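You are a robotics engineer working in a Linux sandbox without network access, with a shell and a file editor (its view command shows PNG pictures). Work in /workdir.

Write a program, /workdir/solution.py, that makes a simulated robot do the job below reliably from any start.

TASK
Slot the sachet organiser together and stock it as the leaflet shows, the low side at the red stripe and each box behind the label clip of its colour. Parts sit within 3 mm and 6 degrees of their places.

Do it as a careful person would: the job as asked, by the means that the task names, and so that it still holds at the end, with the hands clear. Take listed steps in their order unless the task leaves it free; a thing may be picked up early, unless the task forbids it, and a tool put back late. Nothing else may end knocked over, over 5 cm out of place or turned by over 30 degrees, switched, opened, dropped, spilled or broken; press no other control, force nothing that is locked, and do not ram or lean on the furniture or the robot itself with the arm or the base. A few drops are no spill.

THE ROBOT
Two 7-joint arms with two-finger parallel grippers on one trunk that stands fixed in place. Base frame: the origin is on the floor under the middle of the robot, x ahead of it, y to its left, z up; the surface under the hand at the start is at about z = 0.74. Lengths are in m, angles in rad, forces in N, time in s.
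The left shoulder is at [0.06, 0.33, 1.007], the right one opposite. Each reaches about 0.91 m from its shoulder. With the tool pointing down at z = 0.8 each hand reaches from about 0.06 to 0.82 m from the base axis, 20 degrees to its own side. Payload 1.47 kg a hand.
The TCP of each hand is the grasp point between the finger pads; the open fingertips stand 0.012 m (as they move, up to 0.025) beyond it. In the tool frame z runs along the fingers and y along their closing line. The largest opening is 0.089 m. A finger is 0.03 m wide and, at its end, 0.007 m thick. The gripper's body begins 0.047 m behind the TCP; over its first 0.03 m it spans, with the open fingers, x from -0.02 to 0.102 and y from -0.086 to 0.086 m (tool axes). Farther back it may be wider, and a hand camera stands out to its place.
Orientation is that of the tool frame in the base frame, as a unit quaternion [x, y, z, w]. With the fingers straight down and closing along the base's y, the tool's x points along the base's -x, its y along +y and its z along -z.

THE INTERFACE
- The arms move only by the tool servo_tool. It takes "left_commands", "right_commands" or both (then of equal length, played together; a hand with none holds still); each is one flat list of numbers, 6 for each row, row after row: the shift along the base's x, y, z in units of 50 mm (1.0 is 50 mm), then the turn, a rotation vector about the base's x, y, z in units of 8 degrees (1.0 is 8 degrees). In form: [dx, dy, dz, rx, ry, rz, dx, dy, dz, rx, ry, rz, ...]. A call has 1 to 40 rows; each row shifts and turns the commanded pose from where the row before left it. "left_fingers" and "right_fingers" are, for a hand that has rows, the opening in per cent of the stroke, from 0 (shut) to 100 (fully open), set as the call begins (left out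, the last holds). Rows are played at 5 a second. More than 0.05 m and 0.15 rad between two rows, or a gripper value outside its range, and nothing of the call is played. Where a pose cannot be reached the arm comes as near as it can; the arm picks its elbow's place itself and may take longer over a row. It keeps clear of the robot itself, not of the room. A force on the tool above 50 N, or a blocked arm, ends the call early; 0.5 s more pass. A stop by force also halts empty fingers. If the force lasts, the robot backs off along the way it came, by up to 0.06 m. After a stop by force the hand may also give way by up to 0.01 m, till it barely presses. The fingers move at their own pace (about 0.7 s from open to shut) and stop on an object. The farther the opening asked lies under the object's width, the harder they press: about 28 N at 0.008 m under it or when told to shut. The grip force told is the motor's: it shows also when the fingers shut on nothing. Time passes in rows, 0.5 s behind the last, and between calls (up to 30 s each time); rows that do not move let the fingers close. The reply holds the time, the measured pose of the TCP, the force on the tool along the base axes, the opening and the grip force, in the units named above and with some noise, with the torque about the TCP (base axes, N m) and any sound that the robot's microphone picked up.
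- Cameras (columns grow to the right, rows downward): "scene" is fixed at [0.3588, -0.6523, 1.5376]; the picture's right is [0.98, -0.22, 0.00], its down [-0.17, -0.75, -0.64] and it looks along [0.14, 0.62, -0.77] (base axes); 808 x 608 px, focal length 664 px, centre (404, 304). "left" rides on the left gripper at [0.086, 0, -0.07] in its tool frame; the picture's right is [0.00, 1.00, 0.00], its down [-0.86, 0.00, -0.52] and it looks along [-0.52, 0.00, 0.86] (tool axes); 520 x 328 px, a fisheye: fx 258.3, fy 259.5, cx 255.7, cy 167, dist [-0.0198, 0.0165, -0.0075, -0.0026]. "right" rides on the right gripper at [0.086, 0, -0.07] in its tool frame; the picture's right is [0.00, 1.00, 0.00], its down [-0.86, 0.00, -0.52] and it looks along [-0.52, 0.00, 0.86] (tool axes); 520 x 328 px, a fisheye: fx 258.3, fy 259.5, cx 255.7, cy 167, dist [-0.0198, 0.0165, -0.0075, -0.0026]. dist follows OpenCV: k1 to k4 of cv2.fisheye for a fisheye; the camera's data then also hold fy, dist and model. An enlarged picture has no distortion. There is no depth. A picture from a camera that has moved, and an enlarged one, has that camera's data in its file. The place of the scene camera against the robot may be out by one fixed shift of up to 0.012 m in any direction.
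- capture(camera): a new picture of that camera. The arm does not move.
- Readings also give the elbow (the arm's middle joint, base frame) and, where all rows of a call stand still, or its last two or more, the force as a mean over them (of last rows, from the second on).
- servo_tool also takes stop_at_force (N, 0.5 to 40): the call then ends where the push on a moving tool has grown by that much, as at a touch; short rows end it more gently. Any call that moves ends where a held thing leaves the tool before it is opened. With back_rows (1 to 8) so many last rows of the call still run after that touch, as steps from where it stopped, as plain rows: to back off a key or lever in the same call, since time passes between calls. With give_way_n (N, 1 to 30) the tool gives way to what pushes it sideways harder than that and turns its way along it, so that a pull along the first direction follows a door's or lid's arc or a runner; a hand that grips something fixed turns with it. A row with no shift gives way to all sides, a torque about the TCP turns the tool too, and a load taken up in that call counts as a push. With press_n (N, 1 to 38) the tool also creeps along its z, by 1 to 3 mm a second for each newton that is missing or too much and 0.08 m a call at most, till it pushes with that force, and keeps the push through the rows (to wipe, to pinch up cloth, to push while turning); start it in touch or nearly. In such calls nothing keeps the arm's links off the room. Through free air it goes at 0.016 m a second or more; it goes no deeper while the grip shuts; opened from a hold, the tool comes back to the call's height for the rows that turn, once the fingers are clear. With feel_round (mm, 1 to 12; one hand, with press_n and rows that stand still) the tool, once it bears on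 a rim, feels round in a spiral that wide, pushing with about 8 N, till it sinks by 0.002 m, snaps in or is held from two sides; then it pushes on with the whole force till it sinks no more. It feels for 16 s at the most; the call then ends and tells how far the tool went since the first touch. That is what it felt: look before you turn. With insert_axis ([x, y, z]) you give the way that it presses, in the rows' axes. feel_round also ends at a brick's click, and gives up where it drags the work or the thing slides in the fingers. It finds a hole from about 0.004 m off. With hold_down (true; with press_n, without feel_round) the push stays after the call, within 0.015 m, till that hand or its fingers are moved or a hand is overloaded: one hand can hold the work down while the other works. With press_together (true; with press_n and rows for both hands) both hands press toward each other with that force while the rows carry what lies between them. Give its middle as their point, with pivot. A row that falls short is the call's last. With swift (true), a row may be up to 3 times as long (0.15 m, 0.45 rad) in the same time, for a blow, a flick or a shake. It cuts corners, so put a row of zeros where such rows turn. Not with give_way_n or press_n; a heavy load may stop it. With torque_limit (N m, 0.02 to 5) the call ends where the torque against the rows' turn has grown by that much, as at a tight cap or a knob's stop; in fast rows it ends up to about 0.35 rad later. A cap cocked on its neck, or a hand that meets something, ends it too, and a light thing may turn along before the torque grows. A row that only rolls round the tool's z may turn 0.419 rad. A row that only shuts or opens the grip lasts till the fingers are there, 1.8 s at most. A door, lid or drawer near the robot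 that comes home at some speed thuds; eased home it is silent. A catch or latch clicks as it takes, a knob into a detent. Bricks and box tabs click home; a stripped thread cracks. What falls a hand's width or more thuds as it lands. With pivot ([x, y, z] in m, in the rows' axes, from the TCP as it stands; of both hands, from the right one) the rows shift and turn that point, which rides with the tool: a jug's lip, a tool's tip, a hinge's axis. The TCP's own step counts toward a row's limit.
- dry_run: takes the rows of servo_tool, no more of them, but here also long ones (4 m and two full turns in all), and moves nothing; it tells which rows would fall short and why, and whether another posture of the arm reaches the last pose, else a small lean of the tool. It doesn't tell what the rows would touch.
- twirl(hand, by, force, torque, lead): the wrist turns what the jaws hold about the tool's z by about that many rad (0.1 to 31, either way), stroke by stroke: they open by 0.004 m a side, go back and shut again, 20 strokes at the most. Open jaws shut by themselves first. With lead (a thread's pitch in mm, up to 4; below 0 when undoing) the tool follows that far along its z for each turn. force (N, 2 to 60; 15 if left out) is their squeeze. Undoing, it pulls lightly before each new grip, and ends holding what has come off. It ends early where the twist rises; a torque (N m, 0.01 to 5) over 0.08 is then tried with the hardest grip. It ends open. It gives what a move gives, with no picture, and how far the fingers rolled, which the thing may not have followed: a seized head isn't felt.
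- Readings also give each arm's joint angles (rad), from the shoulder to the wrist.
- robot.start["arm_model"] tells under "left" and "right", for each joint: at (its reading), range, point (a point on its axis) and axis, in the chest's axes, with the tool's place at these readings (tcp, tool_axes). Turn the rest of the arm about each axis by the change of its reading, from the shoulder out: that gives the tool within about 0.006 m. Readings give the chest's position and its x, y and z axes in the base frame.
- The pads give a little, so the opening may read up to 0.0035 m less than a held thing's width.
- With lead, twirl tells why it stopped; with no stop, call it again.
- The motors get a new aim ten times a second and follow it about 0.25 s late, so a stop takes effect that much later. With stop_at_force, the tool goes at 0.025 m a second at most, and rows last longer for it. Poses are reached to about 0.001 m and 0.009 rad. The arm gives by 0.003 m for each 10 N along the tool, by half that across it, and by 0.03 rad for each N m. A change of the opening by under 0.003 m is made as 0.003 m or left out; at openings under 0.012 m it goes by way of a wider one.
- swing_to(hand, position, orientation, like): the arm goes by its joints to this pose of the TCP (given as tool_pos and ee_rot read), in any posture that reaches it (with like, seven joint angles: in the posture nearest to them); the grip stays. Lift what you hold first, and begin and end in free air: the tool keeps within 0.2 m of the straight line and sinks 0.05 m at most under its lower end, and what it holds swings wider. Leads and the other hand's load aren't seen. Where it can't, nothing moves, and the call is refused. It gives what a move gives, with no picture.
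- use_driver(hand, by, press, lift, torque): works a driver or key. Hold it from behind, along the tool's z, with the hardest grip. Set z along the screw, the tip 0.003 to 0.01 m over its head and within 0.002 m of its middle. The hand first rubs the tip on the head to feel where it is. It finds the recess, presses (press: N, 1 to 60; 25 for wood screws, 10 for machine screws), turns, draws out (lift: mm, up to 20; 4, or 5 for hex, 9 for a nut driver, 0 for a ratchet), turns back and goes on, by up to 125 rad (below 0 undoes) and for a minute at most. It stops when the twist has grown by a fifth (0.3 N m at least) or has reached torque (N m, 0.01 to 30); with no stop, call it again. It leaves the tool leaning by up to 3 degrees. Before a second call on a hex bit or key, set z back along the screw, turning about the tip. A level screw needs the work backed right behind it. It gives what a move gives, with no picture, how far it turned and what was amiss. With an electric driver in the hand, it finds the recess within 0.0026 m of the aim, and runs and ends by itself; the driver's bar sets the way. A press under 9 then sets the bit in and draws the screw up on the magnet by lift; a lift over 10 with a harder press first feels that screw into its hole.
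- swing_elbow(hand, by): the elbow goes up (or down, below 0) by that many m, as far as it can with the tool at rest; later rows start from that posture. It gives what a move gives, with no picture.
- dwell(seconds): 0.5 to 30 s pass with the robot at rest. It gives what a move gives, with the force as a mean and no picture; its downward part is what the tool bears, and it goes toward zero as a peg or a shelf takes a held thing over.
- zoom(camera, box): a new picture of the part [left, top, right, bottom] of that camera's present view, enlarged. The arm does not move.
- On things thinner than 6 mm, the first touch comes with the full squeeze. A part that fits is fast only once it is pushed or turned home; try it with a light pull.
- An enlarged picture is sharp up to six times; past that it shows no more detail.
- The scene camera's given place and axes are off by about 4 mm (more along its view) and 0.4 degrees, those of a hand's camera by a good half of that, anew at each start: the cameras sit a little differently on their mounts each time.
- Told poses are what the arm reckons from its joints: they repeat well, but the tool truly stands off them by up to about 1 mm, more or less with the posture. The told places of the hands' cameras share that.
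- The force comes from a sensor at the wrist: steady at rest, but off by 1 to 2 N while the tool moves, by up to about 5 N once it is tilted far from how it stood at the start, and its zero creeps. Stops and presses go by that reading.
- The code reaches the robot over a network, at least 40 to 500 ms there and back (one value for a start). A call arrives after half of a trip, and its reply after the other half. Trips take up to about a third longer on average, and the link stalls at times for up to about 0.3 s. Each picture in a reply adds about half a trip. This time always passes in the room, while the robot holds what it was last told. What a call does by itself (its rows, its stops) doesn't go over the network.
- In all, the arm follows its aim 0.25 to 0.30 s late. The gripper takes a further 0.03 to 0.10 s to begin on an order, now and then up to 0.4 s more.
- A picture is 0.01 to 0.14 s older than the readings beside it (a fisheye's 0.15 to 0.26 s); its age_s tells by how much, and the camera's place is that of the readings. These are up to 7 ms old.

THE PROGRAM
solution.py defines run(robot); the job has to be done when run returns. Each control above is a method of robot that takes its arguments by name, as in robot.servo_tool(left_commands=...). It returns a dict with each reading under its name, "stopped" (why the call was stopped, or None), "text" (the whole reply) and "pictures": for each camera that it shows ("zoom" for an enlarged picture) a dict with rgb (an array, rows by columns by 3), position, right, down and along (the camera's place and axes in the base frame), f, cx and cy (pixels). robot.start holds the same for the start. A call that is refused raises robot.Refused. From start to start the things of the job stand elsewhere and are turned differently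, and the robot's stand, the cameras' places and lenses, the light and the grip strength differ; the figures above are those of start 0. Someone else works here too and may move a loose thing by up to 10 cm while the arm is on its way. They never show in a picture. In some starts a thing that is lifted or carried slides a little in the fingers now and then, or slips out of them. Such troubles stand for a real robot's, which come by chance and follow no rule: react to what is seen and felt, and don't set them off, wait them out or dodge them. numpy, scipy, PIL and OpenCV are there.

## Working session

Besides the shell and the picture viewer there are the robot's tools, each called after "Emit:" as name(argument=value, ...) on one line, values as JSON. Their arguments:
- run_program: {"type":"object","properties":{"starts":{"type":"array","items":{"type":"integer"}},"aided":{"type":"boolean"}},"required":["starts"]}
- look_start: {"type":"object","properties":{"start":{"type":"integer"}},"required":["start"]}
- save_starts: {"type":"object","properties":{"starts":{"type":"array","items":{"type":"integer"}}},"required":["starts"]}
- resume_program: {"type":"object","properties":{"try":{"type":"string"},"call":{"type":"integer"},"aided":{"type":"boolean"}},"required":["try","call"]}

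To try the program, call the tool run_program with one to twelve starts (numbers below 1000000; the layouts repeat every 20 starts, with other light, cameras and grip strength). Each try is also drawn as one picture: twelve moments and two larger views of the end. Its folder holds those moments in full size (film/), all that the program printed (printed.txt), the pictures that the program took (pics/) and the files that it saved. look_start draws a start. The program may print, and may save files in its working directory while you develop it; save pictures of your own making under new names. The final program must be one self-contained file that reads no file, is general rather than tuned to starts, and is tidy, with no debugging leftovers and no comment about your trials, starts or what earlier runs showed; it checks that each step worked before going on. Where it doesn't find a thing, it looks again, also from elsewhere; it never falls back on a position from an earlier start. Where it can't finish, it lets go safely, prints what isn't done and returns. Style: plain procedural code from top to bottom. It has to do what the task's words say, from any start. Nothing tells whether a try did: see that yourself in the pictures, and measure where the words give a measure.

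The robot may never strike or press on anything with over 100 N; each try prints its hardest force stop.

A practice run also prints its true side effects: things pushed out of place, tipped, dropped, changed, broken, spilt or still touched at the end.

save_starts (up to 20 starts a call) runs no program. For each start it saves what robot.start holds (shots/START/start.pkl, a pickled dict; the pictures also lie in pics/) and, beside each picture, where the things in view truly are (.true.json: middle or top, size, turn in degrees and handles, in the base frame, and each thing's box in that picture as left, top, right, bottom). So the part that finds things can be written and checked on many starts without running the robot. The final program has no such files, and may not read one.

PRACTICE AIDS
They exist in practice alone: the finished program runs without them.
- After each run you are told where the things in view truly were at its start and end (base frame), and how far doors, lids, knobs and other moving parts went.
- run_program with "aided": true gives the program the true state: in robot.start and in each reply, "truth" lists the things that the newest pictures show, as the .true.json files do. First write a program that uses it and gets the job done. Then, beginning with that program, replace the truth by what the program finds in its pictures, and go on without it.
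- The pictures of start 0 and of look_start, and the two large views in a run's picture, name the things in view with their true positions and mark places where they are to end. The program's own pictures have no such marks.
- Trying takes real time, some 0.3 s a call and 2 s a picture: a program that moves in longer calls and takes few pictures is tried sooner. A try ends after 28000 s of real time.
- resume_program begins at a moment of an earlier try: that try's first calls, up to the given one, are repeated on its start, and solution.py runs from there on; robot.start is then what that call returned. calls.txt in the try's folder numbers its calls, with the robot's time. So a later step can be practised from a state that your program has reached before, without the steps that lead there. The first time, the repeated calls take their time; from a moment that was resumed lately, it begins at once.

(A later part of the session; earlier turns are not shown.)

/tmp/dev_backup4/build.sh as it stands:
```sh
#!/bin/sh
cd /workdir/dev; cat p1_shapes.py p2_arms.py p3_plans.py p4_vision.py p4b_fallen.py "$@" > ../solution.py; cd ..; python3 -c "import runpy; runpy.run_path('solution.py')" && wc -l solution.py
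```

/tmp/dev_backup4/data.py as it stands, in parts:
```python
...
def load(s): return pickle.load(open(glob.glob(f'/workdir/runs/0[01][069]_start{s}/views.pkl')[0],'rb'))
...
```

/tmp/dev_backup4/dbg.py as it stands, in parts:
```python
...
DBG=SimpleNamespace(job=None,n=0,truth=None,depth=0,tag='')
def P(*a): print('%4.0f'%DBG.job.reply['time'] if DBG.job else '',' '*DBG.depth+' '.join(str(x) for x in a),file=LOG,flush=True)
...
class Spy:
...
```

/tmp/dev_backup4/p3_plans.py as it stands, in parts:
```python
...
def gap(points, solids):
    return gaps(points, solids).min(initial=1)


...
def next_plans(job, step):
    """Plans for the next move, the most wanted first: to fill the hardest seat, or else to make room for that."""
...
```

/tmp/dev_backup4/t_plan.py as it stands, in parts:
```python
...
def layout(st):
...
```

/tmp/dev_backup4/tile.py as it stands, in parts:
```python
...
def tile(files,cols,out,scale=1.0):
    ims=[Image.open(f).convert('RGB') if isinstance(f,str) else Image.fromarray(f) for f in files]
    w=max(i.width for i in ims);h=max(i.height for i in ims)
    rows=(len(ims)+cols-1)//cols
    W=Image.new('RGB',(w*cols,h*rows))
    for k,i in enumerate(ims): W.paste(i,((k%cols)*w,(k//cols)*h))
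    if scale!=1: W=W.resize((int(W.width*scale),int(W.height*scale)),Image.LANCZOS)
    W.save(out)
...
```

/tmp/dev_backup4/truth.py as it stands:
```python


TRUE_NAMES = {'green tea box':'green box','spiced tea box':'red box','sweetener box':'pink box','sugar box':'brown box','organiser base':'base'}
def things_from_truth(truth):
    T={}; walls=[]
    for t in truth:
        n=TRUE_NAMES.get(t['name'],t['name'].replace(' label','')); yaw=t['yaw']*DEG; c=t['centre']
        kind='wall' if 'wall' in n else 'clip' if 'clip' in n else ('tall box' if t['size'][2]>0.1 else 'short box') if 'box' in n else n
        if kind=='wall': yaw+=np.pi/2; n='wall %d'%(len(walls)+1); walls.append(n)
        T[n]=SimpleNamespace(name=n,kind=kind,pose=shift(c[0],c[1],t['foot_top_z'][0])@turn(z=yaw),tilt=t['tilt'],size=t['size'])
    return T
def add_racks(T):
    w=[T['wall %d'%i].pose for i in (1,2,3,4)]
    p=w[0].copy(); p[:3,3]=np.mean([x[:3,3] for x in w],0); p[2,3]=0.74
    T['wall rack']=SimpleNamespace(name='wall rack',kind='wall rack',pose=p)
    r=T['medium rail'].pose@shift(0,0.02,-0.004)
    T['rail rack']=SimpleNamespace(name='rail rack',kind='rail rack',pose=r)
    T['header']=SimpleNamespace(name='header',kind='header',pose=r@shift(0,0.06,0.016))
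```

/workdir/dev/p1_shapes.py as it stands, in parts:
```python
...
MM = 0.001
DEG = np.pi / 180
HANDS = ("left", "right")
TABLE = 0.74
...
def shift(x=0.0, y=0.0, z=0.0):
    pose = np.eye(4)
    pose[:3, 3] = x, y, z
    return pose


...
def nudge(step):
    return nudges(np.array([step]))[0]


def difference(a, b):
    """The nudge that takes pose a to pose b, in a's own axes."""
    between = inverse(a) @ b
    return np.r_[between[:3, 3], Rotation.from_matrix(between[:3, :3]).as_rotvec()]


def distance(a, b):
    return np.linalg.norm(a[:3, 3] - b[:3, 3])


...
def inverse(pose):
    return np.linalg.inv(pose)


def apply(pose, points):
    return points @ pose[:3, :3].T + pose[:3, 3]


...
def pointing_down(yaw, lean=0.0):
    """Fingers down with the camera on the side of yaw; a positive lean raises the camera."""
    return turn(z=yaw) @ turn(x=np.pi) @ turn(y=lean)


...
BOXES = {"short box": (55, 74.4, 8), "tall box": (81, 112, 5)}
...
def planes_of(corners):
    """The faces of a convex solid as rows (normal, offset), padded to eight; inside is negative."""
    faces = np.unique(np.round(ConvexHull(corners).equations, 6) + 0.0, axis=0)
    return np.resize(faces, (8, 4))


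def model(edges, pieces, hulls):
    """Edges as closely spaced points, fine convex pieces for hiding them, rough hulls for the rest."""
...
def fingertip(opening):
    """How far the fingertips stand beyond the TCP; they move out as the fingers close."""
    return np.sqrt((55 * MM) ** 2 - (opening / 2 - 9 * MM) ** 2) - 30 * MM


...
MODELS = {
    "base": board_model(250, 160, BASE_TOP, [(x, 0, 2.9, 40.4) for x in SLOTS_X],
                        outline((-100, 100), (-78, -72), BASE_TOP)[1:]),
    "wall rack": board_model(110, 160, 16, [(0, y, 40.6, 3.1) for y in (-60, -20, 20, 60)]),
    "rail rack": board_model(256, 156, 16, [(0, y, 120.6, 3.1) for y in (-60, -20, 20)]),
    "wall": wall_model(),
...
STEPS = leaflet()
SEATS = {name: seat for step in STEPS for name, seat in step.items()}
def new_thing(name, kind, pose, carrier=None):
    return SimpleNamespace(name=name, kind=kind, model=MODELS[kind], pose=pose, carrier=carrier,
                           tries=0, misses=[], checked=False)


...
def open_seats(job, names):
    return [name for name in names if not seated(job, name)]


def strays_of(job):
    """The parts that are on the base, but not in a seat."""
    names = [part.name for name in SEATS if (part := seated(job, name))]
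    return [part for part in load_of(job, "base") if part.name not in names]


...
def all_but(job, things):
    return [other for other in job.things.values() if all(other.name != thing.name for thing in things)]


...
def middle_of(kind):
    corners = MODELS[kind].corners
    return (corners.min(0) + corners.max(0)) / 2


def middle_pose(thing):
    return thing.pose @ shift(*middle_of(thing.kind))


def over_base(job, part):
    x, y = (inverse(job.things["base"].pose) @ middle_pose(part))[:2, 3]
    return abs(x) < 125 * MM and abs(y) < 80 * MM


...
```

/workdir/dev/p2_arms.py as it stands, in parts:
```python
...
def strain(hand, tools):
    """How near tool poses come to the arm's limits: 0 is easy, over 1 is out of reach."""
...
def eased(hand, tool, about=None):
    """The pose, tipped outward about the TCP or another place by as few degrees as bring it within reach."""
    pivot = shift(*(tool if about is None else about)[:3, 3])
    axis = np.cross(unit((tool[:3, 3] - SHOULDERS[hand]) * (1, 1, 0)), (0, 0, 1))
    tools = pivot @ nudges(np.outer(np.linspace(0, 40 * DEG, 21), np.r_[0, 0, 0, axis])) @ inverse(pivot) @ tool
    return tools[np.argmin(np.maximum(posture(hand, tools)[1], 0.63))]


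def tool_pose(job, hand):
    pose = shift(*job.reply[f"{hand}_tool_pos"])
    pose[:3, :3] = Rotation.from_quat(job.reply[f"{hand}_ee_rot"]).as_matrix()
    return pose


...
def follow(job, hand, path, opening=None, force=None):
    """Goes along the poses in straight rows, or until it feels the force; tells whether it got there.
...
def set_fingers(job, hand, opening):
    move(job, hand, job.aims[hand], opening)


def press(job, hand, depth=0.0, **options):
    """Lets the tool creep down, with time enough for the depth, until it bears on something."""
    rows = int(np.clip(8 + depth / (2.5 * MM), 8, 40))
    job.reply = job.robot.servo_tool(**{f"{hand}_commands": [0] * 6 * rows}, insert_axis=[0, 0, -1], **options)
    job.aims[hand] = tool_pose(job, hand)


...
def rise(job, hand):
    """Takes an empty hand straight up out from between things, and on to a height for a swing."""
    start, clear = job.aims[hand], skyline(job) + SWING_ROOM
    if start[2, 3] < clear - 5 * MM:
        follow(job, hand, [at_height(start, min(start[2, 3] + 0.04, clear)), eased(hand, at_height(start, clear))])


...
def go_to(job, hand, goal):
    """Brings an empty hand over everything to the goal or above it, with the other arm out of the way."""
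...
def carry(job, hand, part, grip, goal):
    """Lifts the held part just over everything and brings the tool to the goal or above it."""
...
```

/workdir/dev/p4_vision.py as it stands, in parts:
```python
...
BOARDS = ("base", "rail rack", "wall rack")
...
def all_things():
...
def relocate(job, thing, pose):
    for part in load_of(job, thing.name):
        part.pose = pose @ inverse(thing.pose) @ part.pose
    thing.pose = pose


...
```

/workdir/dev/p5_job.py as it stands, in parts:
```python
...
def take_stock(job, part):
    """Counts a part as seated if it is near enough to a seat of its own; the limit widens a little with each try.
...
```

```bash
cd /workdir; for d in runs/0*; do f=$d/log.txt; [ -f $f ] || f=$d/printed.txt; n=$(grep -c "left the tool" $f); dd=$(grep -c DROP $f); t=$(tail -1 $d/calls.txt | cut -c1-40); echo "$d drops $n deliberate $dd | $t | $(tail -1 $d/printed.txt | cut -c1-50)"; done; grep -B4 -A6 "left the tool" runs/0*/log.txt | grep -E "pick .* cost|left the tool|search =" | cut -c1-200
```

```text
runs/002_start0 drops 0 deliberate 0 | 10 2.7 s zoom | {'position': array([ 0.3588, -0.6523,  1.5376]), '
runs/003_start0 drops 0 deliberate 0 | 8 5.5 s dry_run | {'stopped': None, 'text': 'right hand would fall s
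runs/004_start0 drops 0 deliberate 0 | 111 203.6 s servo_tool | go left [0.7455 0.345  0.89  ] err [-0.3 -0.8  0.5
runs/005_start1 drops 0 deliberate 0 | 35 62.2 s zoom | real 1798308751.2645304 94.004638671875
runs/005_start13 drops 0 deliberate 0 | 36 56.0 s zoom | real 1798308755.4049659 90.32389903068542
runs/005_start18 drops 0 deliberate 0 | 36 69.0 s zoom | real 1798308755.215845 103.01212000846863
runs/006_start0 drops 0 deliberate 0 | 31 56.3 s swing_to | 
runs/006_start10 drops 0 deliberate 0 | 31 59.6 s swing_to | 
runs/006_start11 drops 0 deliberate 0 | 31 51.8 s swing_to | 
runs/006_start12 drops 0 deliberate 0 | 31 61.4 s swing_to | 
runs/006_start13 drops 0 deliberate 0 | 31 58.3 s swing_to | 
runs/006_start15 drops 0 deliberate 0 | 31 54.2 s swing_to | 
runs/006_start18 drops 0 deliberate 0 | 31 57.2 s swing_to | 
runs/006_start3 drops 0 deliberate 0 | 31 55.0 s swing_to | 
runs/006_start5 drops 0 deliberate 0 | 31 57.2 s swing_to | 
runs/006_start7 drops 0 deliberate 0 | 31 60.9 s swing_to | 
runs/007_start17 drops 0 deliberate 0 | 5 13.3 s zoom | KeyError: 'right_tool_pos'
runs/007_start3 drops 0 deliberate 0 | 4 8.0 s zoom | KeyError: 'left_tool_pos'
runs/007_start5 drops 0 deliberate 0 | 4 9.4 s zoom | KeyError: 'left_tool_pos'
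runs/007_start9 drops 0 deliberate 0 | 5 11.3 s zoom | KeyError: 'right_tool_pos'
runs/008_start9 drops 1 deliberate 0 | 434 568.1 s swing_to | 
runs/009_start32 drops 0 deliberate 0 | 39 70.5 s servo_tool | 
runs/010_start21 drops 0 deliberate 0 | 30 54.2 s zoom | 
runs/010_start22 drops 0 deliberate 0 | 30 40.5 s zoom | 
runs/010_start24 drops 0 deliberate 0 | 30 43.2 s zoom | 
runs/010_start26 drops 0 deliberate 0 | 40 60.3 s servo_tool | 
runs/010_start28 drops 0 deliberate 0 | 30 40.6 s zoom | 
runs/010_start33 drops 0 deliberate 0 | 30 43.1 s zoom | 
runs/010_start36 drops 0 deliberate 0 | 30 39.9 s zoom | 
runs/010_start39 drops 0 deliberate 0 | 30 39.1 s zoom | 
runs/010_start40 drops 0 deliberate 0 | 40 56.0 s servo_tool | 
runs/010_start52 drops 0 deliberate 0 | 40 61.1 s servo_tool | 
runs/011_start8 drops 0 deliberate 0 | 11 18.4 s servo_tool | [-0.1, -0.1, 0.1] [-0.0206 -0.0003 -0.0196] [0.576
runs/012_start8 drops 0 deliberate 0 | 13 23.9 s servo_tool | [3.1, 6.2, 2.1] [-0.0212  0.0001 -0.0019] [0.57, -
runs/013_start41 drops 1 deliberate 0 | 51 120.7 s zoom | KeyError: 'wall'
runs/014_start41 drops 0 deliberate 0 | 56 121.9 s servo_tool | [ 0.3961 -0.0287  0.9062] [ 0.2 -0.2 -0.6] [0.02 0
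runs/015_start41 drops 0 deliberate 0 | 60 148.9 s servo_tool | feel 147.9 [ -1.8  -1.4 -13.7] [ 0.5 -0.2  0.4] [0
runs/016_start41 drops 1 deliberate 0 | 394 921.1 s swing_to | 
runs/016_start42 drops 0 deliberate 0 | 402 929.1 s swing_to | 
runs/016_start43 drops 0 deliberate 0 | 484 1095.7 s swing_to | Stopped, because too many tries. Not done: red box
runs/016_start44 drops 0 deliberate 0 | 337 732.6 s swing_to | Stopped, because no hand can bring the green box t
runs/016_start45 drops 0 deliberate 0 | 67 125.5 s swing_to | Stopped, because the pink box isn't to be found. N
runs/016_start47 drops 0 deliberate 0 | 425 915.6 s swing_to | Stopped, because too many tries. Not done: green c
runs/016_start48 drops 0 deliberate 0 | 192 422.7 s swing_to | Stopped, because too many tries. Not done: green c
runs/016_start50 drops 0 deliberate 0 | 278 595.9 s swing_to | Stopped, because no hand can bring the brown box t
runs/017_start66 drops 1 deliberate 0 | 137 291.2 s swing_to | Stopped, because plate dropped. Not done: tall rai
runs/017_start70 drops 1 deliberate 0 | 142 237.0 s swing_to | Stopped, because plate dropped. Not done: slot 2, 
runs/017_start72 drops 0 deliberate 0 | 388 1054.2 s swing_to | 
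runs/017_start79 drops 0 deliberate 0 | 376 972.2 s swing_to | 
runs/018_start101 drops 2 deliberate 4 | 271 603.9 s swing_to | Stopped, because enough. Not done: green clip, red
runs/018_start102 drops 0 deliberate 4 | 235 559.3 s swing_to | Stopped, because enough. Not done: green clip, red
runs/019_start103 drops 0 deliberate 7 | 675 1499.4 s swing_to | 
runs/019_start104 drops 0 deliberate 7 | 897 2346.6 s swing_to | 
runs/020_start122 drops 0 deliberate 0 | 361 841.1 s swing_to | The organiser is slotted together and stocked.
runs/020_start125 drops 0 deliberate 0 | 783 1904.2 s swing_to | Stopped, because time. Not done: brown box, blue b
runs/021_start123 drops 1 deliberate 0 | 427 1018.7 s swing_to | The organiser is slotted together and stocked.
runs/021_start127 drops 0 deliberate 0 | 453 1145.7 s swing_to | The organiser is slotted together and stocked.
runs/021_start132 drops 0 deliberate 0 | 621 1487.5 s swing_to | Stopped, because time. Not done: green clip, red c
runs/021_start134 drops 0 deliberate 0 | 396 1092.8 s swing_to | The organiser is slotted together and stocked.
runs/022_start0 drops 0 deliberate 0 | 73 173.1 s servo_tool |   trim [0.1 0.1 0.4] [-0.1 -0.2  0.6]
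runs/023_start0 drops 0 deliberate 0 | 18 24.4 s zoom | 
runs/024_start146 drops 0 deliberate 0 | 443 1145.7 s swing_to | The organiser is slotted together and stocked.
runs/024_start152 drops 1 deliberate 0 | 141 344.0 s swing_to | Stopped, because no hand can bring the next part t
runs/008_start9/log.txt: swung stopped (right hand): the held thing left the tool; the commanded pose is now the measured one 0.0 [   2.3  -16.  -143.8] yaw 2 tilt 0
runs/013_start41/log.txt: 108  STOP call 44 servo_tool stopped in row 5 (right hand): the held thing left the tool; the commanded pose is now the measured one
runs/016_start41/log.txt- 657 pick brown box right cost 0.5 grip [ -0.  -4. 106.] lean 10 call 284
runs/016_start41/log.txt: 672  STOP call 290 servo_tool stopped in row 11 (right hand): the held thing left the tool; the commanded pose is now the measured one
runs/016_start41/log.txt- 690 pick blue box left cost 0.4 grip [  0.  -4. 106.] lean -10 call 298
runs/017_start66/log.txt: 276  STOP call 127 servo_tool stopped in row 1 (right hand): the held thing left the tool; the commanded pose is now the measured one
runs/017_start70/log.txt- 199 pick wall 1 left cost 2.7 grip [-8.  0. 65.] lean 20 call 126 directly
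runs/017_start70/log.txt: 218  STOP call 133 servo_tool stopped in row 11 (left hand): the held thing left the tool; the commanded pose is now the measured one
runs/018_start101/log.txt- 179 pick wall 2 right cost 0.6 grip [ 0.  0. 75.] lean 0 call 80 directly
runs/018_start101/log.txt: 190  STOP call 86 servo_tool stopped in row 5 (right hand): the held thing left the tool; the commanded pose is now the measured one
runs/018_start101/log.txt: 358  STOP call 166 servo_tool stopped in row 5 (left hand): the held thing left the tool; the commanded pose is now the measured one
runs/021_start123/log.txt- 384 pick yellow clip left cost 1.0 grip [-4.  0. 33.] lean -10 call 167 directly
runs/021_start123/log.txt: 395  STOP call 173 servo_tool stopped in row 8 (left hand): the held thing left the tool; the commanded pose is now the measured one [382.  10. 899.] [ 0. -1.  1.]
runs/024_start152/log.txt- 203 pick wall 3 right cost 0.8 grip [ 4.  0. 74.] lean -10 call 83 directly
runs/024_start152/log.txt: 220  STOP call 90 servo_tool stopped in row 27 (right hand): the held thing left the tool; the commanded pose is now the measured one [668. -12. 942.] [-1.  0.  1.]
```

View /workdir/runs/024_start152/film.png

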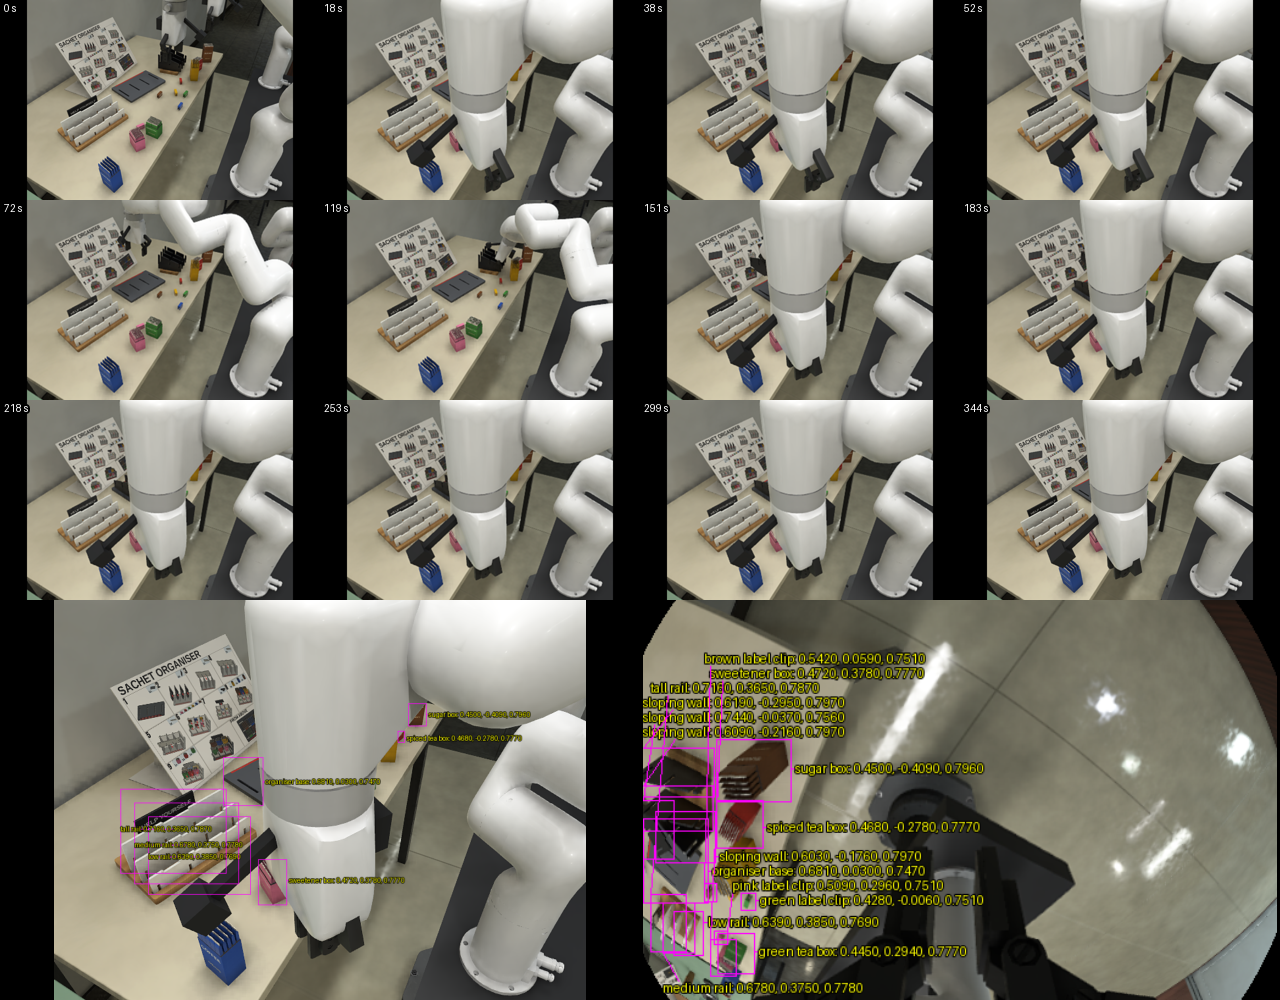

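```bash
cd /workdir; ls runs/024_start152/s; sed -n 105,112p runs/024_start152/calls.txt; cat > dev/x7.py <<'EOF'


def run(robot):
    robot = Spy(robot)
    job = SimpleNamespace(robot=robot, reply=robot.start, things=all_things(), hand="left", aims={}, casts={}, mounts={})
    job.reply = robot.dwell(seconds=0.5)
    job.aims = {hand: tool_pose(job, hand) for hand in HANDS}; DBG.job = job
    st = pickle.load(open('/workdir/runs/024_start152/s/082.pkl', 'rb'))
    job.mounts, job.casts = st['mounts'], st['casts']
    job.things = {k: new_thing(k, kind, pose, c) for k, (kind, pose, c) in st['things'].items()}
    def drag(hand, p, lean, yaw, way, force):
        tool = shift(*p) @ pointing_down(yaw, lean * DEG) @ shift(z=-fingertip(0))
        tool = shift(z=16 * MM * abs(np.sin(lean * DEG))) @ tool
        P('strain', strain(hand, tool))
        go_to(job, hand, tool); set_fingers(job, hand, 0)
        follow(job, hand, [eased(hand, shift(z=0.03) @ tool), shift(z=2 * MM) @ tool], force=4)
        press(job, hand, press_n=force); P('pressed', (tool_pose(job, hand)[:3, 3] - tool[:3, 3]) / MM, job.reply[hand + '_ft_force'])
        n = int(np.linalg.norm(way) / 0.004)
        job.reply = robot.servo_tool(**{hand + '_commands': [*(np.array(way) / n / 0.05), 0, 0, 0, 0] * n}, press_n=force, insert_axis=[0, 0, -1])
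        job.aims[hand] = tool_pose(job, hand)
        P('dragged', (tool_pose(job, hand)[:3, 3] - tool[:3, 3]) / MM, job.reply[hand + '_ft_force'], job.reply['stopped'])
        rise(job, hand)
    drag('right', (0.735, -0.038, 0.759), 25, 0.4, (-0.06, -0.02), 5)
    drag('left', (0.65, 0.36, 0.754 + 0.04), 0, 0, (-0.04, 0), 12)
    drag('left', (0.64, 0.07, 0.754), 10, -0.4, (-0.04, 0), 15)
    drag('left', (0.64, 0.07, 0.754), 10, -0.4, (-0.04, 0), 30)
EOF
sh dev/build.sh p5_job.py truth.py dbg.py x7.py
```

```text
067.pkl
083.pkl
110.pkl
125.pkl
140.pkl
105 261.9 s servo_tool
106 262.2 s zoom
107 263.5 s servo_tool
108 266.8 s swing_to
109 268.6 s servo_tool
110 268.8 s zoom
111 275.8 s servo_tool
112 277.2 s swing_to
1825 solution.py
```

Emit:
resume_program(try="024_start152", call=93, aided=true)

```text
start 152: the program crashed; ended at 235 s after 1 calls; force stops 0; side effects: none; picture: runs/025_start152/film.png
truly, at the start (base frame, m): organiser base middle [0.681, 0.03, 0.747], turned 74.0 degrees; sloping wall middle [0.6, -0.175, 0.797], turned -82.0 degrees; sloping wall middle [0.606, -0.214, 0.797], turned -82.0 degrees; sloping wall middle [0.611, -0.254, 0.797], turned -82.0 degrees; sloping wall middle [0.617, -0.293, 0.797], turned -82.0 degrees; low rail middle [0.639, 0.385, 0.769], turned -104.0 degrees; medium rail middle [0.678, 0.375, 0.778], turned -104.0 degrees; tall rail middle [0.716, 0.365, 0.787], turned -104.0 degrees; green label clip middle [0.428, -0.006, 0.751], turned -94.0 degrees; green tea box middle [0.445, 0.294, 0.777], turned 178.0 degrees; red label clip middle [0.497, -0.102, 0.751], turned -60.0 degrees; spiced tea box middle [0.468, -0.278, 0.777], turned -102.0 degrees; pink label clip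 middle [0.509, 0.296, 0.751], turned -121.0 degrees; sweetener box middle [0.472, 0.378, 0.777], turned 148.0 degrees; brown label clip middle [0.542, 0.059, 0.751], turned -91.0 degrees; sugar box middle [0.45, -0.409, 0.796], turned -150.0 degrees
truly, at the end (base frame, m): organiser base middle [0.681, 0.03, 0.747], turned 74.0 degrees; sloping wall middle [0.709, 0.133, 0.795], turned 74.0 degrees; sloping wall middle [0.69, 0.065, 0.795], turned 75.0 degrees; sloping wall middle [0.744, -0.037, 0.756], turned 141.0 degrees; sloping wall middle [0.617, -0.294, 0.797], turned -82.0 degrees; low rail middle [0.639, 0.385, 0.769], turned -104.0 degrees; medium rail middle [0.678, 0.375, 0.778], turned -104.0 degrees; tall rail middle [0.716, 0.365, 0.787], turned -104.0 degrees; green label clip middle [0.428, -0.006, 0.751], turned -94.0 degrees; green tea box middle [0.445, 0.294, 0.777], turned 178.0 degrees; red label clip middle [0.497, -0.102, 0.751], turned -60.0 degrees; spiced tea box middle [0.468, -0.278, 0.777], turned -102.0 degrees; pink label clip middle [0.509, 0.296, 0.751], turned -121.0 degrees; sweetener box middle [0.472, 0.378, 0.777], turned 148.0 degrees; brown label clip middle [0.542, 0.059, 0.751], turned -91.0 degrees; sugar box middle [0.45, -0.409, 0.796], turned -150.0 degrees
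Traceback (most recent call last):
  File "solution.py", line 1807, in run
    st = pickle.load(open('/workdir/runs/024_start152/s/082.pkl', 'rb'))
                     ~~~~^^^^^^^^^^^^^^^^^^^^^^^^^^^^^^^^^^^^^^^^^^^^^^
FileNotFoundError: [Errno 2] No such file or directory: '/workdir/runs/024_start152/s/082.pkl'
```

```bash
cd /workdir; sed -i 's#s/082.pkl#s/110.pkl#' dev/x7.py; sh dev/build.sh p5_job.py truth.py dbg.py x7.py
```

```text
1825 solution.py
```

Emit:
resume_program(try="024_start152", call=93, aided=true)

```text
start 152: the program ran to its end; ended at 308 s after 32 calls; force stops 0; side effects: none; picture: runs/026_start152/film.png
truly, at the start (base frame, m): organiser base middle [0.681, 0.03, 0.747], turned 74.0 degrees; sloping wall middle [0.6, -0.175, 0.797], turned -82.0 degrees; sloping wall middle [0.606, -0.214, 0.797], turned -82.0 degrees; sloping wall middle [0.611, -0.254, 0.797], turned -82.0 degrees; sloping wall middle [0.617, -0.293, 0.797], turned -82.0 degrees; low rail middle [0.639, 0.385, 0.769], turned -104.0 degrees; medium rail middle [0.678, 0.375, 0.778], turned -104.0 degrees; tall rail middle [0.716, 0.365, 0.787], turned -104.0 degrees; green label clip middle [0.428, -0.006, 0.751], turned -94.0 degrees; green tea box middle [0.445, 0.294, 0.777], turned 178.0 degrees; red label clip middle [0.497, -0.102, 0.751], turned -60.0 degrees; spiced tea box middle [0.468, -0.278, 0.777], turned -102.0 degrees; pink label clip middle [0.509, 0.296, 0.751], turned -121.0 degrees; sweetener box middle [0.472, 0.378, 0.777], turned 148.0 degrees; brown label clip middle [0.542, 0.059, 0.751], turned -91.0 degrees; sugar box middle [0.45, -0.409, 0.796], turned -150.0 degrees
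truly, at the end (base frame, m): organiser base middle [0.681, 0.03, 0.747], turned 74.0 degrees; sloping wall middle [0.709, 0.133, 0.795], turned 74.0 degrees; sloping wall middle [0.596, 0.059, 0.755], turned 164.0 degrees; sloping wall middle [0.742, -0.037, 0.756], turned 159.0 degrees; sloping wall middle [0.617, -0.294, 0.797], turned -82.0 degrees; low rail middle [0.621, 0.384, 0.769], turned -104.0 degrees; medium rail middle [0.662, 0.373, 0.778], turned -104.0 degrees; tall rail middle [0.701, 0.363, 0.787], turned -104.0 degrees; green label clip middle [0.428, -0.006, 0.751], turned -94.0 degrees; green tea box middle [0.445, 0.294, 0.777], turned 178.0 degrees; red label clip middle [0.497, -0.102, 0.751], turned -60.0 degrees; spiced tea box middle [0.468, -0.278, 0.777], turned -102.0 degrees; pink label clip middle [0.509, 0.296, 0.751], turned -121.0 degrees; sweetener box middle [0.472, 0.378, 0.777], turned 148.0 degrees; brown label clip middle [0.54, 0.057, 0.751], turned -85.0 degrees; sugar box middle [0.45, -0.409, 0.796], turned -150.0 degrees
```

```bash
cd /workdir; cut -c1-220 runs/026_start152/log.txt | grep -v FINAL
```

```text
 234 strain 0.8515301575220103
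 248 pressed [ 1.14285014  0.092373   -0.1476864 ] [-1.6, -0.2, 5.4]
 248 MOVED call 7 servo_tool wall 3 [745. -37. 754.] -> [740. -36. 754.] dyaw 3 tilt 90 hand [727. -42. 788.]
 252 dragged [-59.85714986 -19.707627    -5.2476864 ] [0.3, 0.9, 2.3] None
 254 strain 0.0
 268 pressed [ 3.7        -1.         -0.25863987] [0.3, -1.5, 11.8]
 268 MOVED call 15 servo_tool low rail [641. 384. 744.] -> [621. 384. 744.] dyaw 0 tilt 8 hand [654. 359. 818.]
 268 MOVED call 15 servo_tool medium rail [678. 375. 744.] -> [662. 373. 744.] dyaw 0 tilt 0 hand [654. 359. 818.]
 268 MOVED call 15 servo_tool tall rail [716. 365. 744.] -> [701. 363. 744.] dyaw 0 tilt 0 hand [654. 359. 818.]
 270 dragged [-33.6          0.4          0.14136013] [5.2, 0.3, 10.6] None
 272 strain 0.2880431209128828
 279 STOP call 21 servo_tool force [636.  71. 867.] [ 1.  0. -0.]
 284 pressed [ 0.17994052 -2.04041254 74.03153254] [-5.9, 1.1, 14.6]
 284 MOVED call 23 servo_tool wall 2 [691.  65. 746.] -> [667.  64. 746.] dyaw 1 tilt 25 hand [636.  70. 855.]
 287 dragged [-37.62005948  -2.44041254  73.63153254] [-2.0, -0.5, 13.1] None
 287 MOVED call 24 servo_tool wall 2 [667.  64. 746.] -> [640.  58. 751.] dyaw 89 tilt 92 hand [598.  69. 854.]
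 289 strain 0.2880431209128828
 295 STOP call 29 servo_tool force [637.  71. 786.] [ 1. -0.  0.]
 301 MOVED call 30 servo_tool wall 2 [640.  58. 751.] -> [646.  55. 751.] dyaw 0 tilt 92 hand [637.  71. 786.]
 303 pressed [ 5.97994052 -3.04041254  6.03153254] [-6.1, 3.1, 30.3]
 303 MOVED call 31 servo_tool wall 2 [646.  55. 751.] -> [608.  53. 740.] dyaw 0 tilt 97 hand [642.  69. 787.]
 306 dragged [-32.42005948  -4.34041254   2.13153254] [-2.2, 0.3, 29.2] None
 306 MOVED call 32 servo_tool wall 2 [608.  53. 740.] -> [596.  59. 740.] dyaw 0 tilt 96 hand [604.  67. 783.]
```

```bash
cd /workdir; cat > dev/t_drop.py <<'EOF'
import sys; ARGS=sys.argv[1:]; sys.argv=sys.argv[:1]
exec(open('/workdir/dev/t_syn.py').read())
def cross(a,b): return np.stack([a[...,1]*b[...,2]-a[...,2]*b[...,1],a[...,2]*b[...,0]-a[...,0]*b[...,2],a[...,0]*b[...,1]-a[...,1]*b[...,0]],-1)
def hull_points(m,step):
    out=[]
    for c in m.corners.reshape(-1,8,3):
        H=planes_of(c); on=np.abs(c@H[:,:3].T+H[:,3])<1e-5; U=np.unique(H,axis=0); on=np.abs(c@U[:,:3].T+U[:,3])<2e-5
        for i in range(8):
            for j in range(i):
                if (on[i]&on[j]).sum()>=2: out+=list(np.linspace(c[i],c[j],int(np.linalg.norm(c[i]-c[j])/step)+2))
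    return np.unique(np.round(out,5),axis=0)
HP={k:hull_points(m,0.004) for k,m in MODELS.items()}
def fall(job,part,pose,v,w):
    mid=middle_of(part.kind).copy()
    if part.kind in BOXES: mid[2]*=0.8
    pts=HP[part.kind]-mid; own=part.model.hulls@shift(*mid); size=np.ptp(pts,axis=0); I=(np.sum(size**2)-size**2)/12
    others=[t for t in all_but(job,[part]) if distance(t.pose,pose)<0.4]
    S=np.array([h@inverse(t.pose) for t in others for h in t.model.hulls]+[np.tile([0,0,1,-TABLE],(8,1))]); Q=np.concatenate([apply(t.pose,HP[t.kind]) for t in others]+[np.zeros((1,3))])
    x=apply(pose,mid); R=pose[:3,:3].copy(); dt=2e-4; om=900; still=0
    for k in range(9000):
        if k%10==0:
            P=pts@R.T+x; m=0.0015+3e-3*(np.linalg.norm(v)+0.1*np.linalg.norm(w))
            D=(S[:,:,:3]@P.T+S[:,:,3:]).max(1); si,pi=np.nonzero(D<m); Sa=S[si]; pa=pts[pi]
            L=(Q-x)@R; D=(own[:,:,:3]@L.T+own[:,:,3:]).max(1); oi,qi=np.nonzero(D<m); Sb=own[oi]; qb=Q[qi]
            still=still+1 if np.linalg.norm(v)<0.004 and np.linalg.norm(w)<0.15 else 0
            if still>25: break
        a=np.array([0,0,-9.8]); tq=np.zeros(3)
        if len(pa)+len(qb):
            ra=pa@R.T; d=np.einsum('nfi,ni->nf',Sa[...,:3],ra+x)+Sa[...,3]; f=d.argmax(1); i=np.arange(len(f)); da=d[i,f]; na=Sa[i,f,:3]
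            rb=qb-x; d=np.einsum('nfi,ni->nf',Sb[...,:3],rb@R)+Sb[...,3]; f=d.argmax(1); i=np.arange(len(f)); db=d[i,f]; nb=-Sb[i,f,:3]@R.T
            d=np.r_[da,db]; c=d<0
            if c.any():
                r=np.vstack([ra,rb])[c]; n=np.vstack([na,nb])[c]; d=d[c]; u=v+cross(w,r); un=(u*n).sum(1)
                fn=np.maximum(-om*om*d-1.1*om*un,0)/len(d); ut=u-un[:,None]*n; s=np.linalg.norm(ut,axis=1)
                F=fn[:,None]*n-(np.minimum(0.55*fn/(s+1e-9),900/len(d)))[:,None]*ut
                a=a+F.sum(0); tq=cross(r,F).sum(0)
        v=v+a*dt; wl=w@R; w=w+R@((tq@R-cross(wl,I*wl))/I)*dt; x=x+v*dt; R=cv2.Rodrigues(w*dt)[0]@R
    out=np.eye(4); out[:3,:3]=R; out[:3,3]=x
    return out@shift(*-mid)
def real(st):
    T=layout(st)[0]; job=SimpleNamespace(things=all_things(),hand='left')
    for n,t in job.things.items():
        if not t.carrier: relocate(job,t,T[n].pose)
    return job
def sample_drops(st,rng):
    job=real(st); out=[]
    for _ in range(40):
        step=next((s for s in STEPS if open_seats(job,s)),None)
        if step is None: break
        plan=next((p for p in next_plans(job,step) if p.cost<np.inf),None)
        if not plan: break
        part=plan.part; g=plan.grip.pose; path=[]
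        global follow
        follow=lambda job,hand,p,*a:path.extend(p)
        job.aims={plan.hand:part.pose@g}; car=part.carrier; part.carrier=plan.hand; carry(job,plan.hand,part,g,plan.goal@g)
        P=[job.aims[plan.hand]]+path; rows=[P[0]]
        for a,b in zip(P,P[1:]):
            n=int(distance(a,b)/0.04)+1; rows+=[a@nudge(difference(a,b)*k/n) for k in range(1,n+1)]
        for _ in range(2):
            i=int(np.clip(rng.choice([rng.uniform(2,10),rng.uniform(2,len(rows)+2)]),2,len(rows)-1))
            v=(rows[i][:3,3]-rows[i-1][:3,3])*5*rng.uniform(0.3,1)+rng.normal(size=3)*0.03
            pose=fall(job,part,rows[i]@inverse(g),v,rng.normal(size=3)*1.5)
            out.append(dict(st=st,name=part.name,pose=pose,row=(i,len(rows)),things={n:(t.kind,t.pose.copy(),t.carrier) for n,t in job.things.items()}))
        last=plan.then if plan.way=='by hand' else plan
        part.pose=last.goal; part.carrier=None if plan.way=='by table' else plan.board.name; job.hand=last.hand
    return out
if ARGS[:1]==['make']:
    for st in map(int,ARGS[1:]):
        t0=time.time(); D=sample_drops(st,np.random.default_rng(st)); pickle.dump(D,open(f'/tmp/drops{st}.pkl','wb'))
        print(st,len(D),'%.0fs'%(time.time()-t0),[(d['name'][:6],d['row'],round((apply(d['pose'],middle_of(d['things'][d['name']][0]))[2]-TABLE)*1000),round(np.arccos(np.clip(d['pose'][2,2],-1,1))/DEG)) for d in D],flush=True)
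EOF
export OMP_NUM_THREADS=1; (python3 dev/t_drop.py make 1 2 3 4 5 6 > /tmp/mk1.txt 2>&1 &); timeout 570 python3 dev/t_drop.py make 7 8 10 12 13 16 19 > /tmp/mk2.txt 2>&1; cat /tmp/mk1.txt /tmp/mk2.txt | cut -c1-1500 | head -4; cut -c1-12 /tmp/mk?.txt
```

```text
1 40 31s [('wall 1', (6, 18), 46, 40), ('wall 1', (8, 18), 49, 92), ('wall 2', (4, 18), 63, 17), ('wall 2', (9, 18), 17, 91), ('wall 3', (5, 18), 18, 90), ('wall 3', (16, 18), 16, 90), ('wall 4', (8, 18), 18, 90), ('wall 4', (7, 18), 15, 117), ('tall r', (18, 19), 71, 87), ('tall r', (5, 19), 59, 1), ('medium', (5, 19), 42, 45), ('medium', (12, 19), 22, 90), ('low ra', (7, 18), 21, 90), ('low ra', (5, 18), 18, 90), ('red cl', (17, 20), 20, 90), ('red cl', (12, 20), 20, 90), ('brown ', (18, 19), 20, 90), ('brown ', (7, 19), 17, 90), ('yellow', (12, 16), 31, 90), ('yellow', (5, 16), 6, 90), ('blue c', (7, 16), 12, 44), ('blue c', (14, 16), 25, 0), ('pink c', (2, 14), 11, 0), ('pink c', (13, 14), 25, 180), ('green ', (5, 16), 11, 0), ('green ', (3, 16), 11, 0), ('header', (7, 19), 21, 94), ('header', (9, 19), 12, 81), ('brown ', (27, 34), 27, 95), ('brown ', (2, 34), 20, 90), ('blue b', (20, 28), 20, 90), ('blue b', (3, 28), 28, 90), ('yellow', (10, 19), 28, 90), ('yellow', (13, 19), 56, 0), ('pink b', (2, 18), 37, 0), ('pink b', (8, 18), 20, 90), ('red bo', (5, 18), 37, 0), ('red bo', (3, 18), 37, 0), ('green ', (8, 22), 28, 90), ('green ', (13, 22), 37, 0)]
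2 40 27s [('wall 1', (4, 10), 18, 90), ('wall 1', (3, 10), 18, 90), ('wall 4', (7, 15), 52, 76), ('wall 4', (5, 15), 65, 1), ('wall 2', (8, 17), 11, 90), ('wall 2', (2, 17), 18, 90), ('wall 3', (8, 16), 16, 79), ('wall 3', (5, 16), 18, 90), ('tall r', (21, 28), 97, 34), ('tall r', (5, 28), 53, 34), ('medium', (2, 14), 39, 51), ('medium', (2, 14), 39, 53), ('low ra', (8, 14), 10, 108), ('low ra', (8, 14), 50, 102), ('pink c', (7, 23), 11, 0), ('pink c', (20, 23), 11, 180), ('red cl', (7, 11), 11, 180), ('red cl', (9, 11), 6, 90), ('blue c', (9, 34), 6, 90), ('blue c', (30, 34), 25, 0), ('yellow', (3, 9), 6, 90), ('yellow', (3, 9), 6, 90), ('green ', (21, 26), 17, 27), ('green ', (9, 26), 11, 0), ('brown ', (4, 30), 11, 0), ('brown ', (7, 30), 6, 90), ('header', (8, 15), 14, 97), ('header', (7, 15), 21, 94), ('yellow', (4, 13), 28, 90), ('yellow', (5, 13), 28, 90), ('blue b', (2, 20), 56, 0), ('blue b', (9, 20), 31, 86), ('brown ', (4, 22), 28, 90), ('brown ', (19, 22), 87, 107), ('red bo', (7, 33), 28, 90), ('red bo', (30, 33), 20, 90), ('pink b', (3, 31), 37, 0), ('pink b', (7, 31), 37, 0), ('green ', (31, 32), 20, 90), ('green ', (6, 32), 37, 0)]
3 40 27s [('wall 1', (2, 14), 18, 91), ('wall 1', (9, 14), 16, 90), ('wall 2', (4, 13), 18, 90), ('wall 2', (6, 13), 17, 92), ('wall 3', (7, 12), 16, 90), ('wall 3', (6, 12), 18, 90), ('wall 4', (8, 11), 18, 90), ('wall 4', (3, 11), 12, 103), ('tall r', (5, 16), 57, 19), ('tall r', (3, 16), 50, 42), ('medium', (10, 15), 14, 88), ('medium', (6, 15), 18, 90), ('low ra', (5, 30), 18, 90), ('low ra', (9, 30), 18, 90), ('red cl', (9, 16), 6, 90), ('red cl', (3, 16), 6, 90), ('yellow', (11, 24), 11, 180), ('yellow', (23, 24), 27, 150), ('brown ', (8, 25), 11, 180), ('brown ', (23, 25), 25, 180), ('green ', (9, 10), 20, 90), ('green ',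 (2, 10), 6, 90), ('pink c', (23, 25), 6, 90), ('pink c', (6, 25), 6, 90), ('blue c', (6, 11), 11, 0), ('blue c', (10, 11), 25, 180), ('header', (12, 16), 88, 110), ('header', (15, 16), 5, 94), ('brown ', (30, 35), 20, 90), ('brown ', (25, 35), 62, 141), ('blue b', (27, 31), 20, 90), ('blue b', (18, 31), 36, 90), ('yellow', (2, 29), 56, 0), ('yellow', (4, 29), 56, 0), ('pink b', (6, 23), 28, 90), ('pink b', (18, 23), 28, 90), ('green ', (6, 14), 28, 90), ('green ', (5, 14), 32, 76), ('red bo', (6, 27), 28, 90), ('red bo', (10, 27), 20, 90)]
4 40 28s [('wall 1', (17, 31), 18, 91), ('wall 1', (16, 31), 51, 102), ('wall 2', (6, 31), 18, 92), ('wall 2', (18, 31), 11, 97), ('wall 3', (8, 31), 18, 92), ('wall 3', (13, 31), 46, 90), ('wall 4', (4, 31), 9, 105), ('wall 4', (5, 31), 18, 90), ('tall r', (2, 31), 53, 35), ('tall r', (21, 31), 66, 105), ('medium', (17, 31), 10, 77), ('medium', (24, 31), 45, 119), ('low ra', (2, 32), 18, 90), ('low ra', (6, 32), 18, 90), ('pink c', (15, 17), 20, 90), ('pink c', (8, 17), 6, 90), ('red cl', (5, 12), 6, 90), ('red cl', (5, 12), 11, 180), ('brown ', (2, 9), 11, 0), ('brown ', (8, 9), 25, 180), ('green ', (5, 13), 6, 90), ('green ', (4, 13), 6, 90), ('yellow', (8, 10), 20, 90), ('yellow', (9, 10), 25, 0), ('blue c', (9, 12), 20, 90), ('blue c', (3, 12), 11, 0), ('header', (5, 31), 21, 94), ('header', (5, 31), 5, 94), ('yellow', (14, 15), 20, 90), ('yellow', (11, 15), 92, 108), ('blue b', (6, 21), 28, 90), ('blue b', (7, 21), 20, 90), ('brown ', (5, 18), 20, 90), ('brown ', (6, 18), 56, 0), ('green ', (7, 33), 37, 0), ('green ', (2, 33), 37, 0), ('red bo', (2, 17), 37, 0), ('red bo', (7, 17), 37, 0), ('pink b', (9, 16), 26, 80), ('pink b', (4, 16), 20, 90)]
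1 40 31s [('
2 40 27s [('
3 40 27s [('
4 40 28s [('
5 40 30s [('
6 44 37s [('
7 40 28s [('
8 40 25s [('
10 42 31s [(
12 42 29s [(
13 40 30s [(
16 40 26s [(
19 40 27s [(
```

```bash
cd /workdir; cat > dev/t_rec.py <<'EOF'
import sys; ARGS2=sys.argv[1:]; sys.argv=sys.argv[:1]
exec(open('/workdir/dev/t_drop.py').read())
exec(open('/workdir/dev/p4b_fallen.py').read()+open('/workdir/dev/p5_job.py').read())
ALL=[d for st in (1,2,3,4,5,6,7,8,10,12,13,16,19) for d in pickle.load(open(f'/tmp/drops{st}.pkl','rb'))]
def load(i):
    d=ALL[i]; job=SimpleNamespace(things={n:new_thing(n,k,p.copy(),c) for n,(k,p,c) in d['things'].items()},hand='left')
    part=job.things[d['name']]; part.pose=d['pose']; part.tries=1; n0=len(open_seats(job,SEATS)); take_stock(job,part)
    return job,part,n0
def where(job,part):
    m=middle_pose(part); s=[n for n in BOARDS if gap(np.array([[*m[:2,3],TABLE+0.005]]),[job.things[n].model.hulls[0]@inverse(job.things[n].pose)])<0]
    return '%-9s (%.2f %5.2f) z%3.0f tilt%4.0f'%(s[0] if s else 'table',m[0,3],m[1,3],(m[2,3]-TABLE)/MM,np.arccos(np.clip(part.pose[2,2],-1,1))/DEG)
def recoverable(i):
    job,part,n0=load(i); out=[]; head='%3d L%-2d %-11s %s'%(i,ALL[i]['st'],part.name,where(job,part))
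    for _ in range(24):
        if len(open_seats(job,SEATS))<n0 and part.carrier=='base' and part not in strays_of(job): return head+' OK '+' '.join(out)
        step=next((s for s in STEPS if open_seats(job,s)),None)
        plan=next((p for p in next_plans(job,step) if p.cost<np.inf),None)
        if not plan: return head+' STUCK '+' '.join(out)
        last=plan.then if plan.way=='by hand' else plan; plan.part.tries+=1
        plan.part.pose=last.goal; plan.part.carrier=None if plan.way=='by table' else plan.board.name; job.hand=last.hand
        if plan.way=='by push': plan.part.carrier='base' if over_base(job,plan.part) else None
        out.append('%s%.0f%s'%('' if plan.part is part else plan.part.name.replace(' ','')[:5]+':',plan.cost,{'directly':'d','by table':'t','by hand':'h','by push':'p'}[plan.way].upper() if plan.part is part else ''))
    return head+' LOOP '+' '.join(out)
if ARGS2:
    for i in (range(int(ARGS2[1]),len(ALL),int(ARGS2[2])) if ARGS2[0]=='all' else map(int,ARGS2)): print(recoverable(i),flush=True)
EOF
export OMP_NUM_THREADS=1; (python3 dev/t_rec.py all 0 2 > /tmp/r0.txt 2>&1 &); timeout 575 python3 dev/t_rec.py all 1 2 > /tmp/r1.txt 2>&1; wc -l /tmp/r?.txt; cat /tmp/r[01].txt | grep -cE "STUCK|LOOP"
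```

```text
  72 /tmp/r0.txt
  49 /tmp/r1.txt
 121 total
17
```

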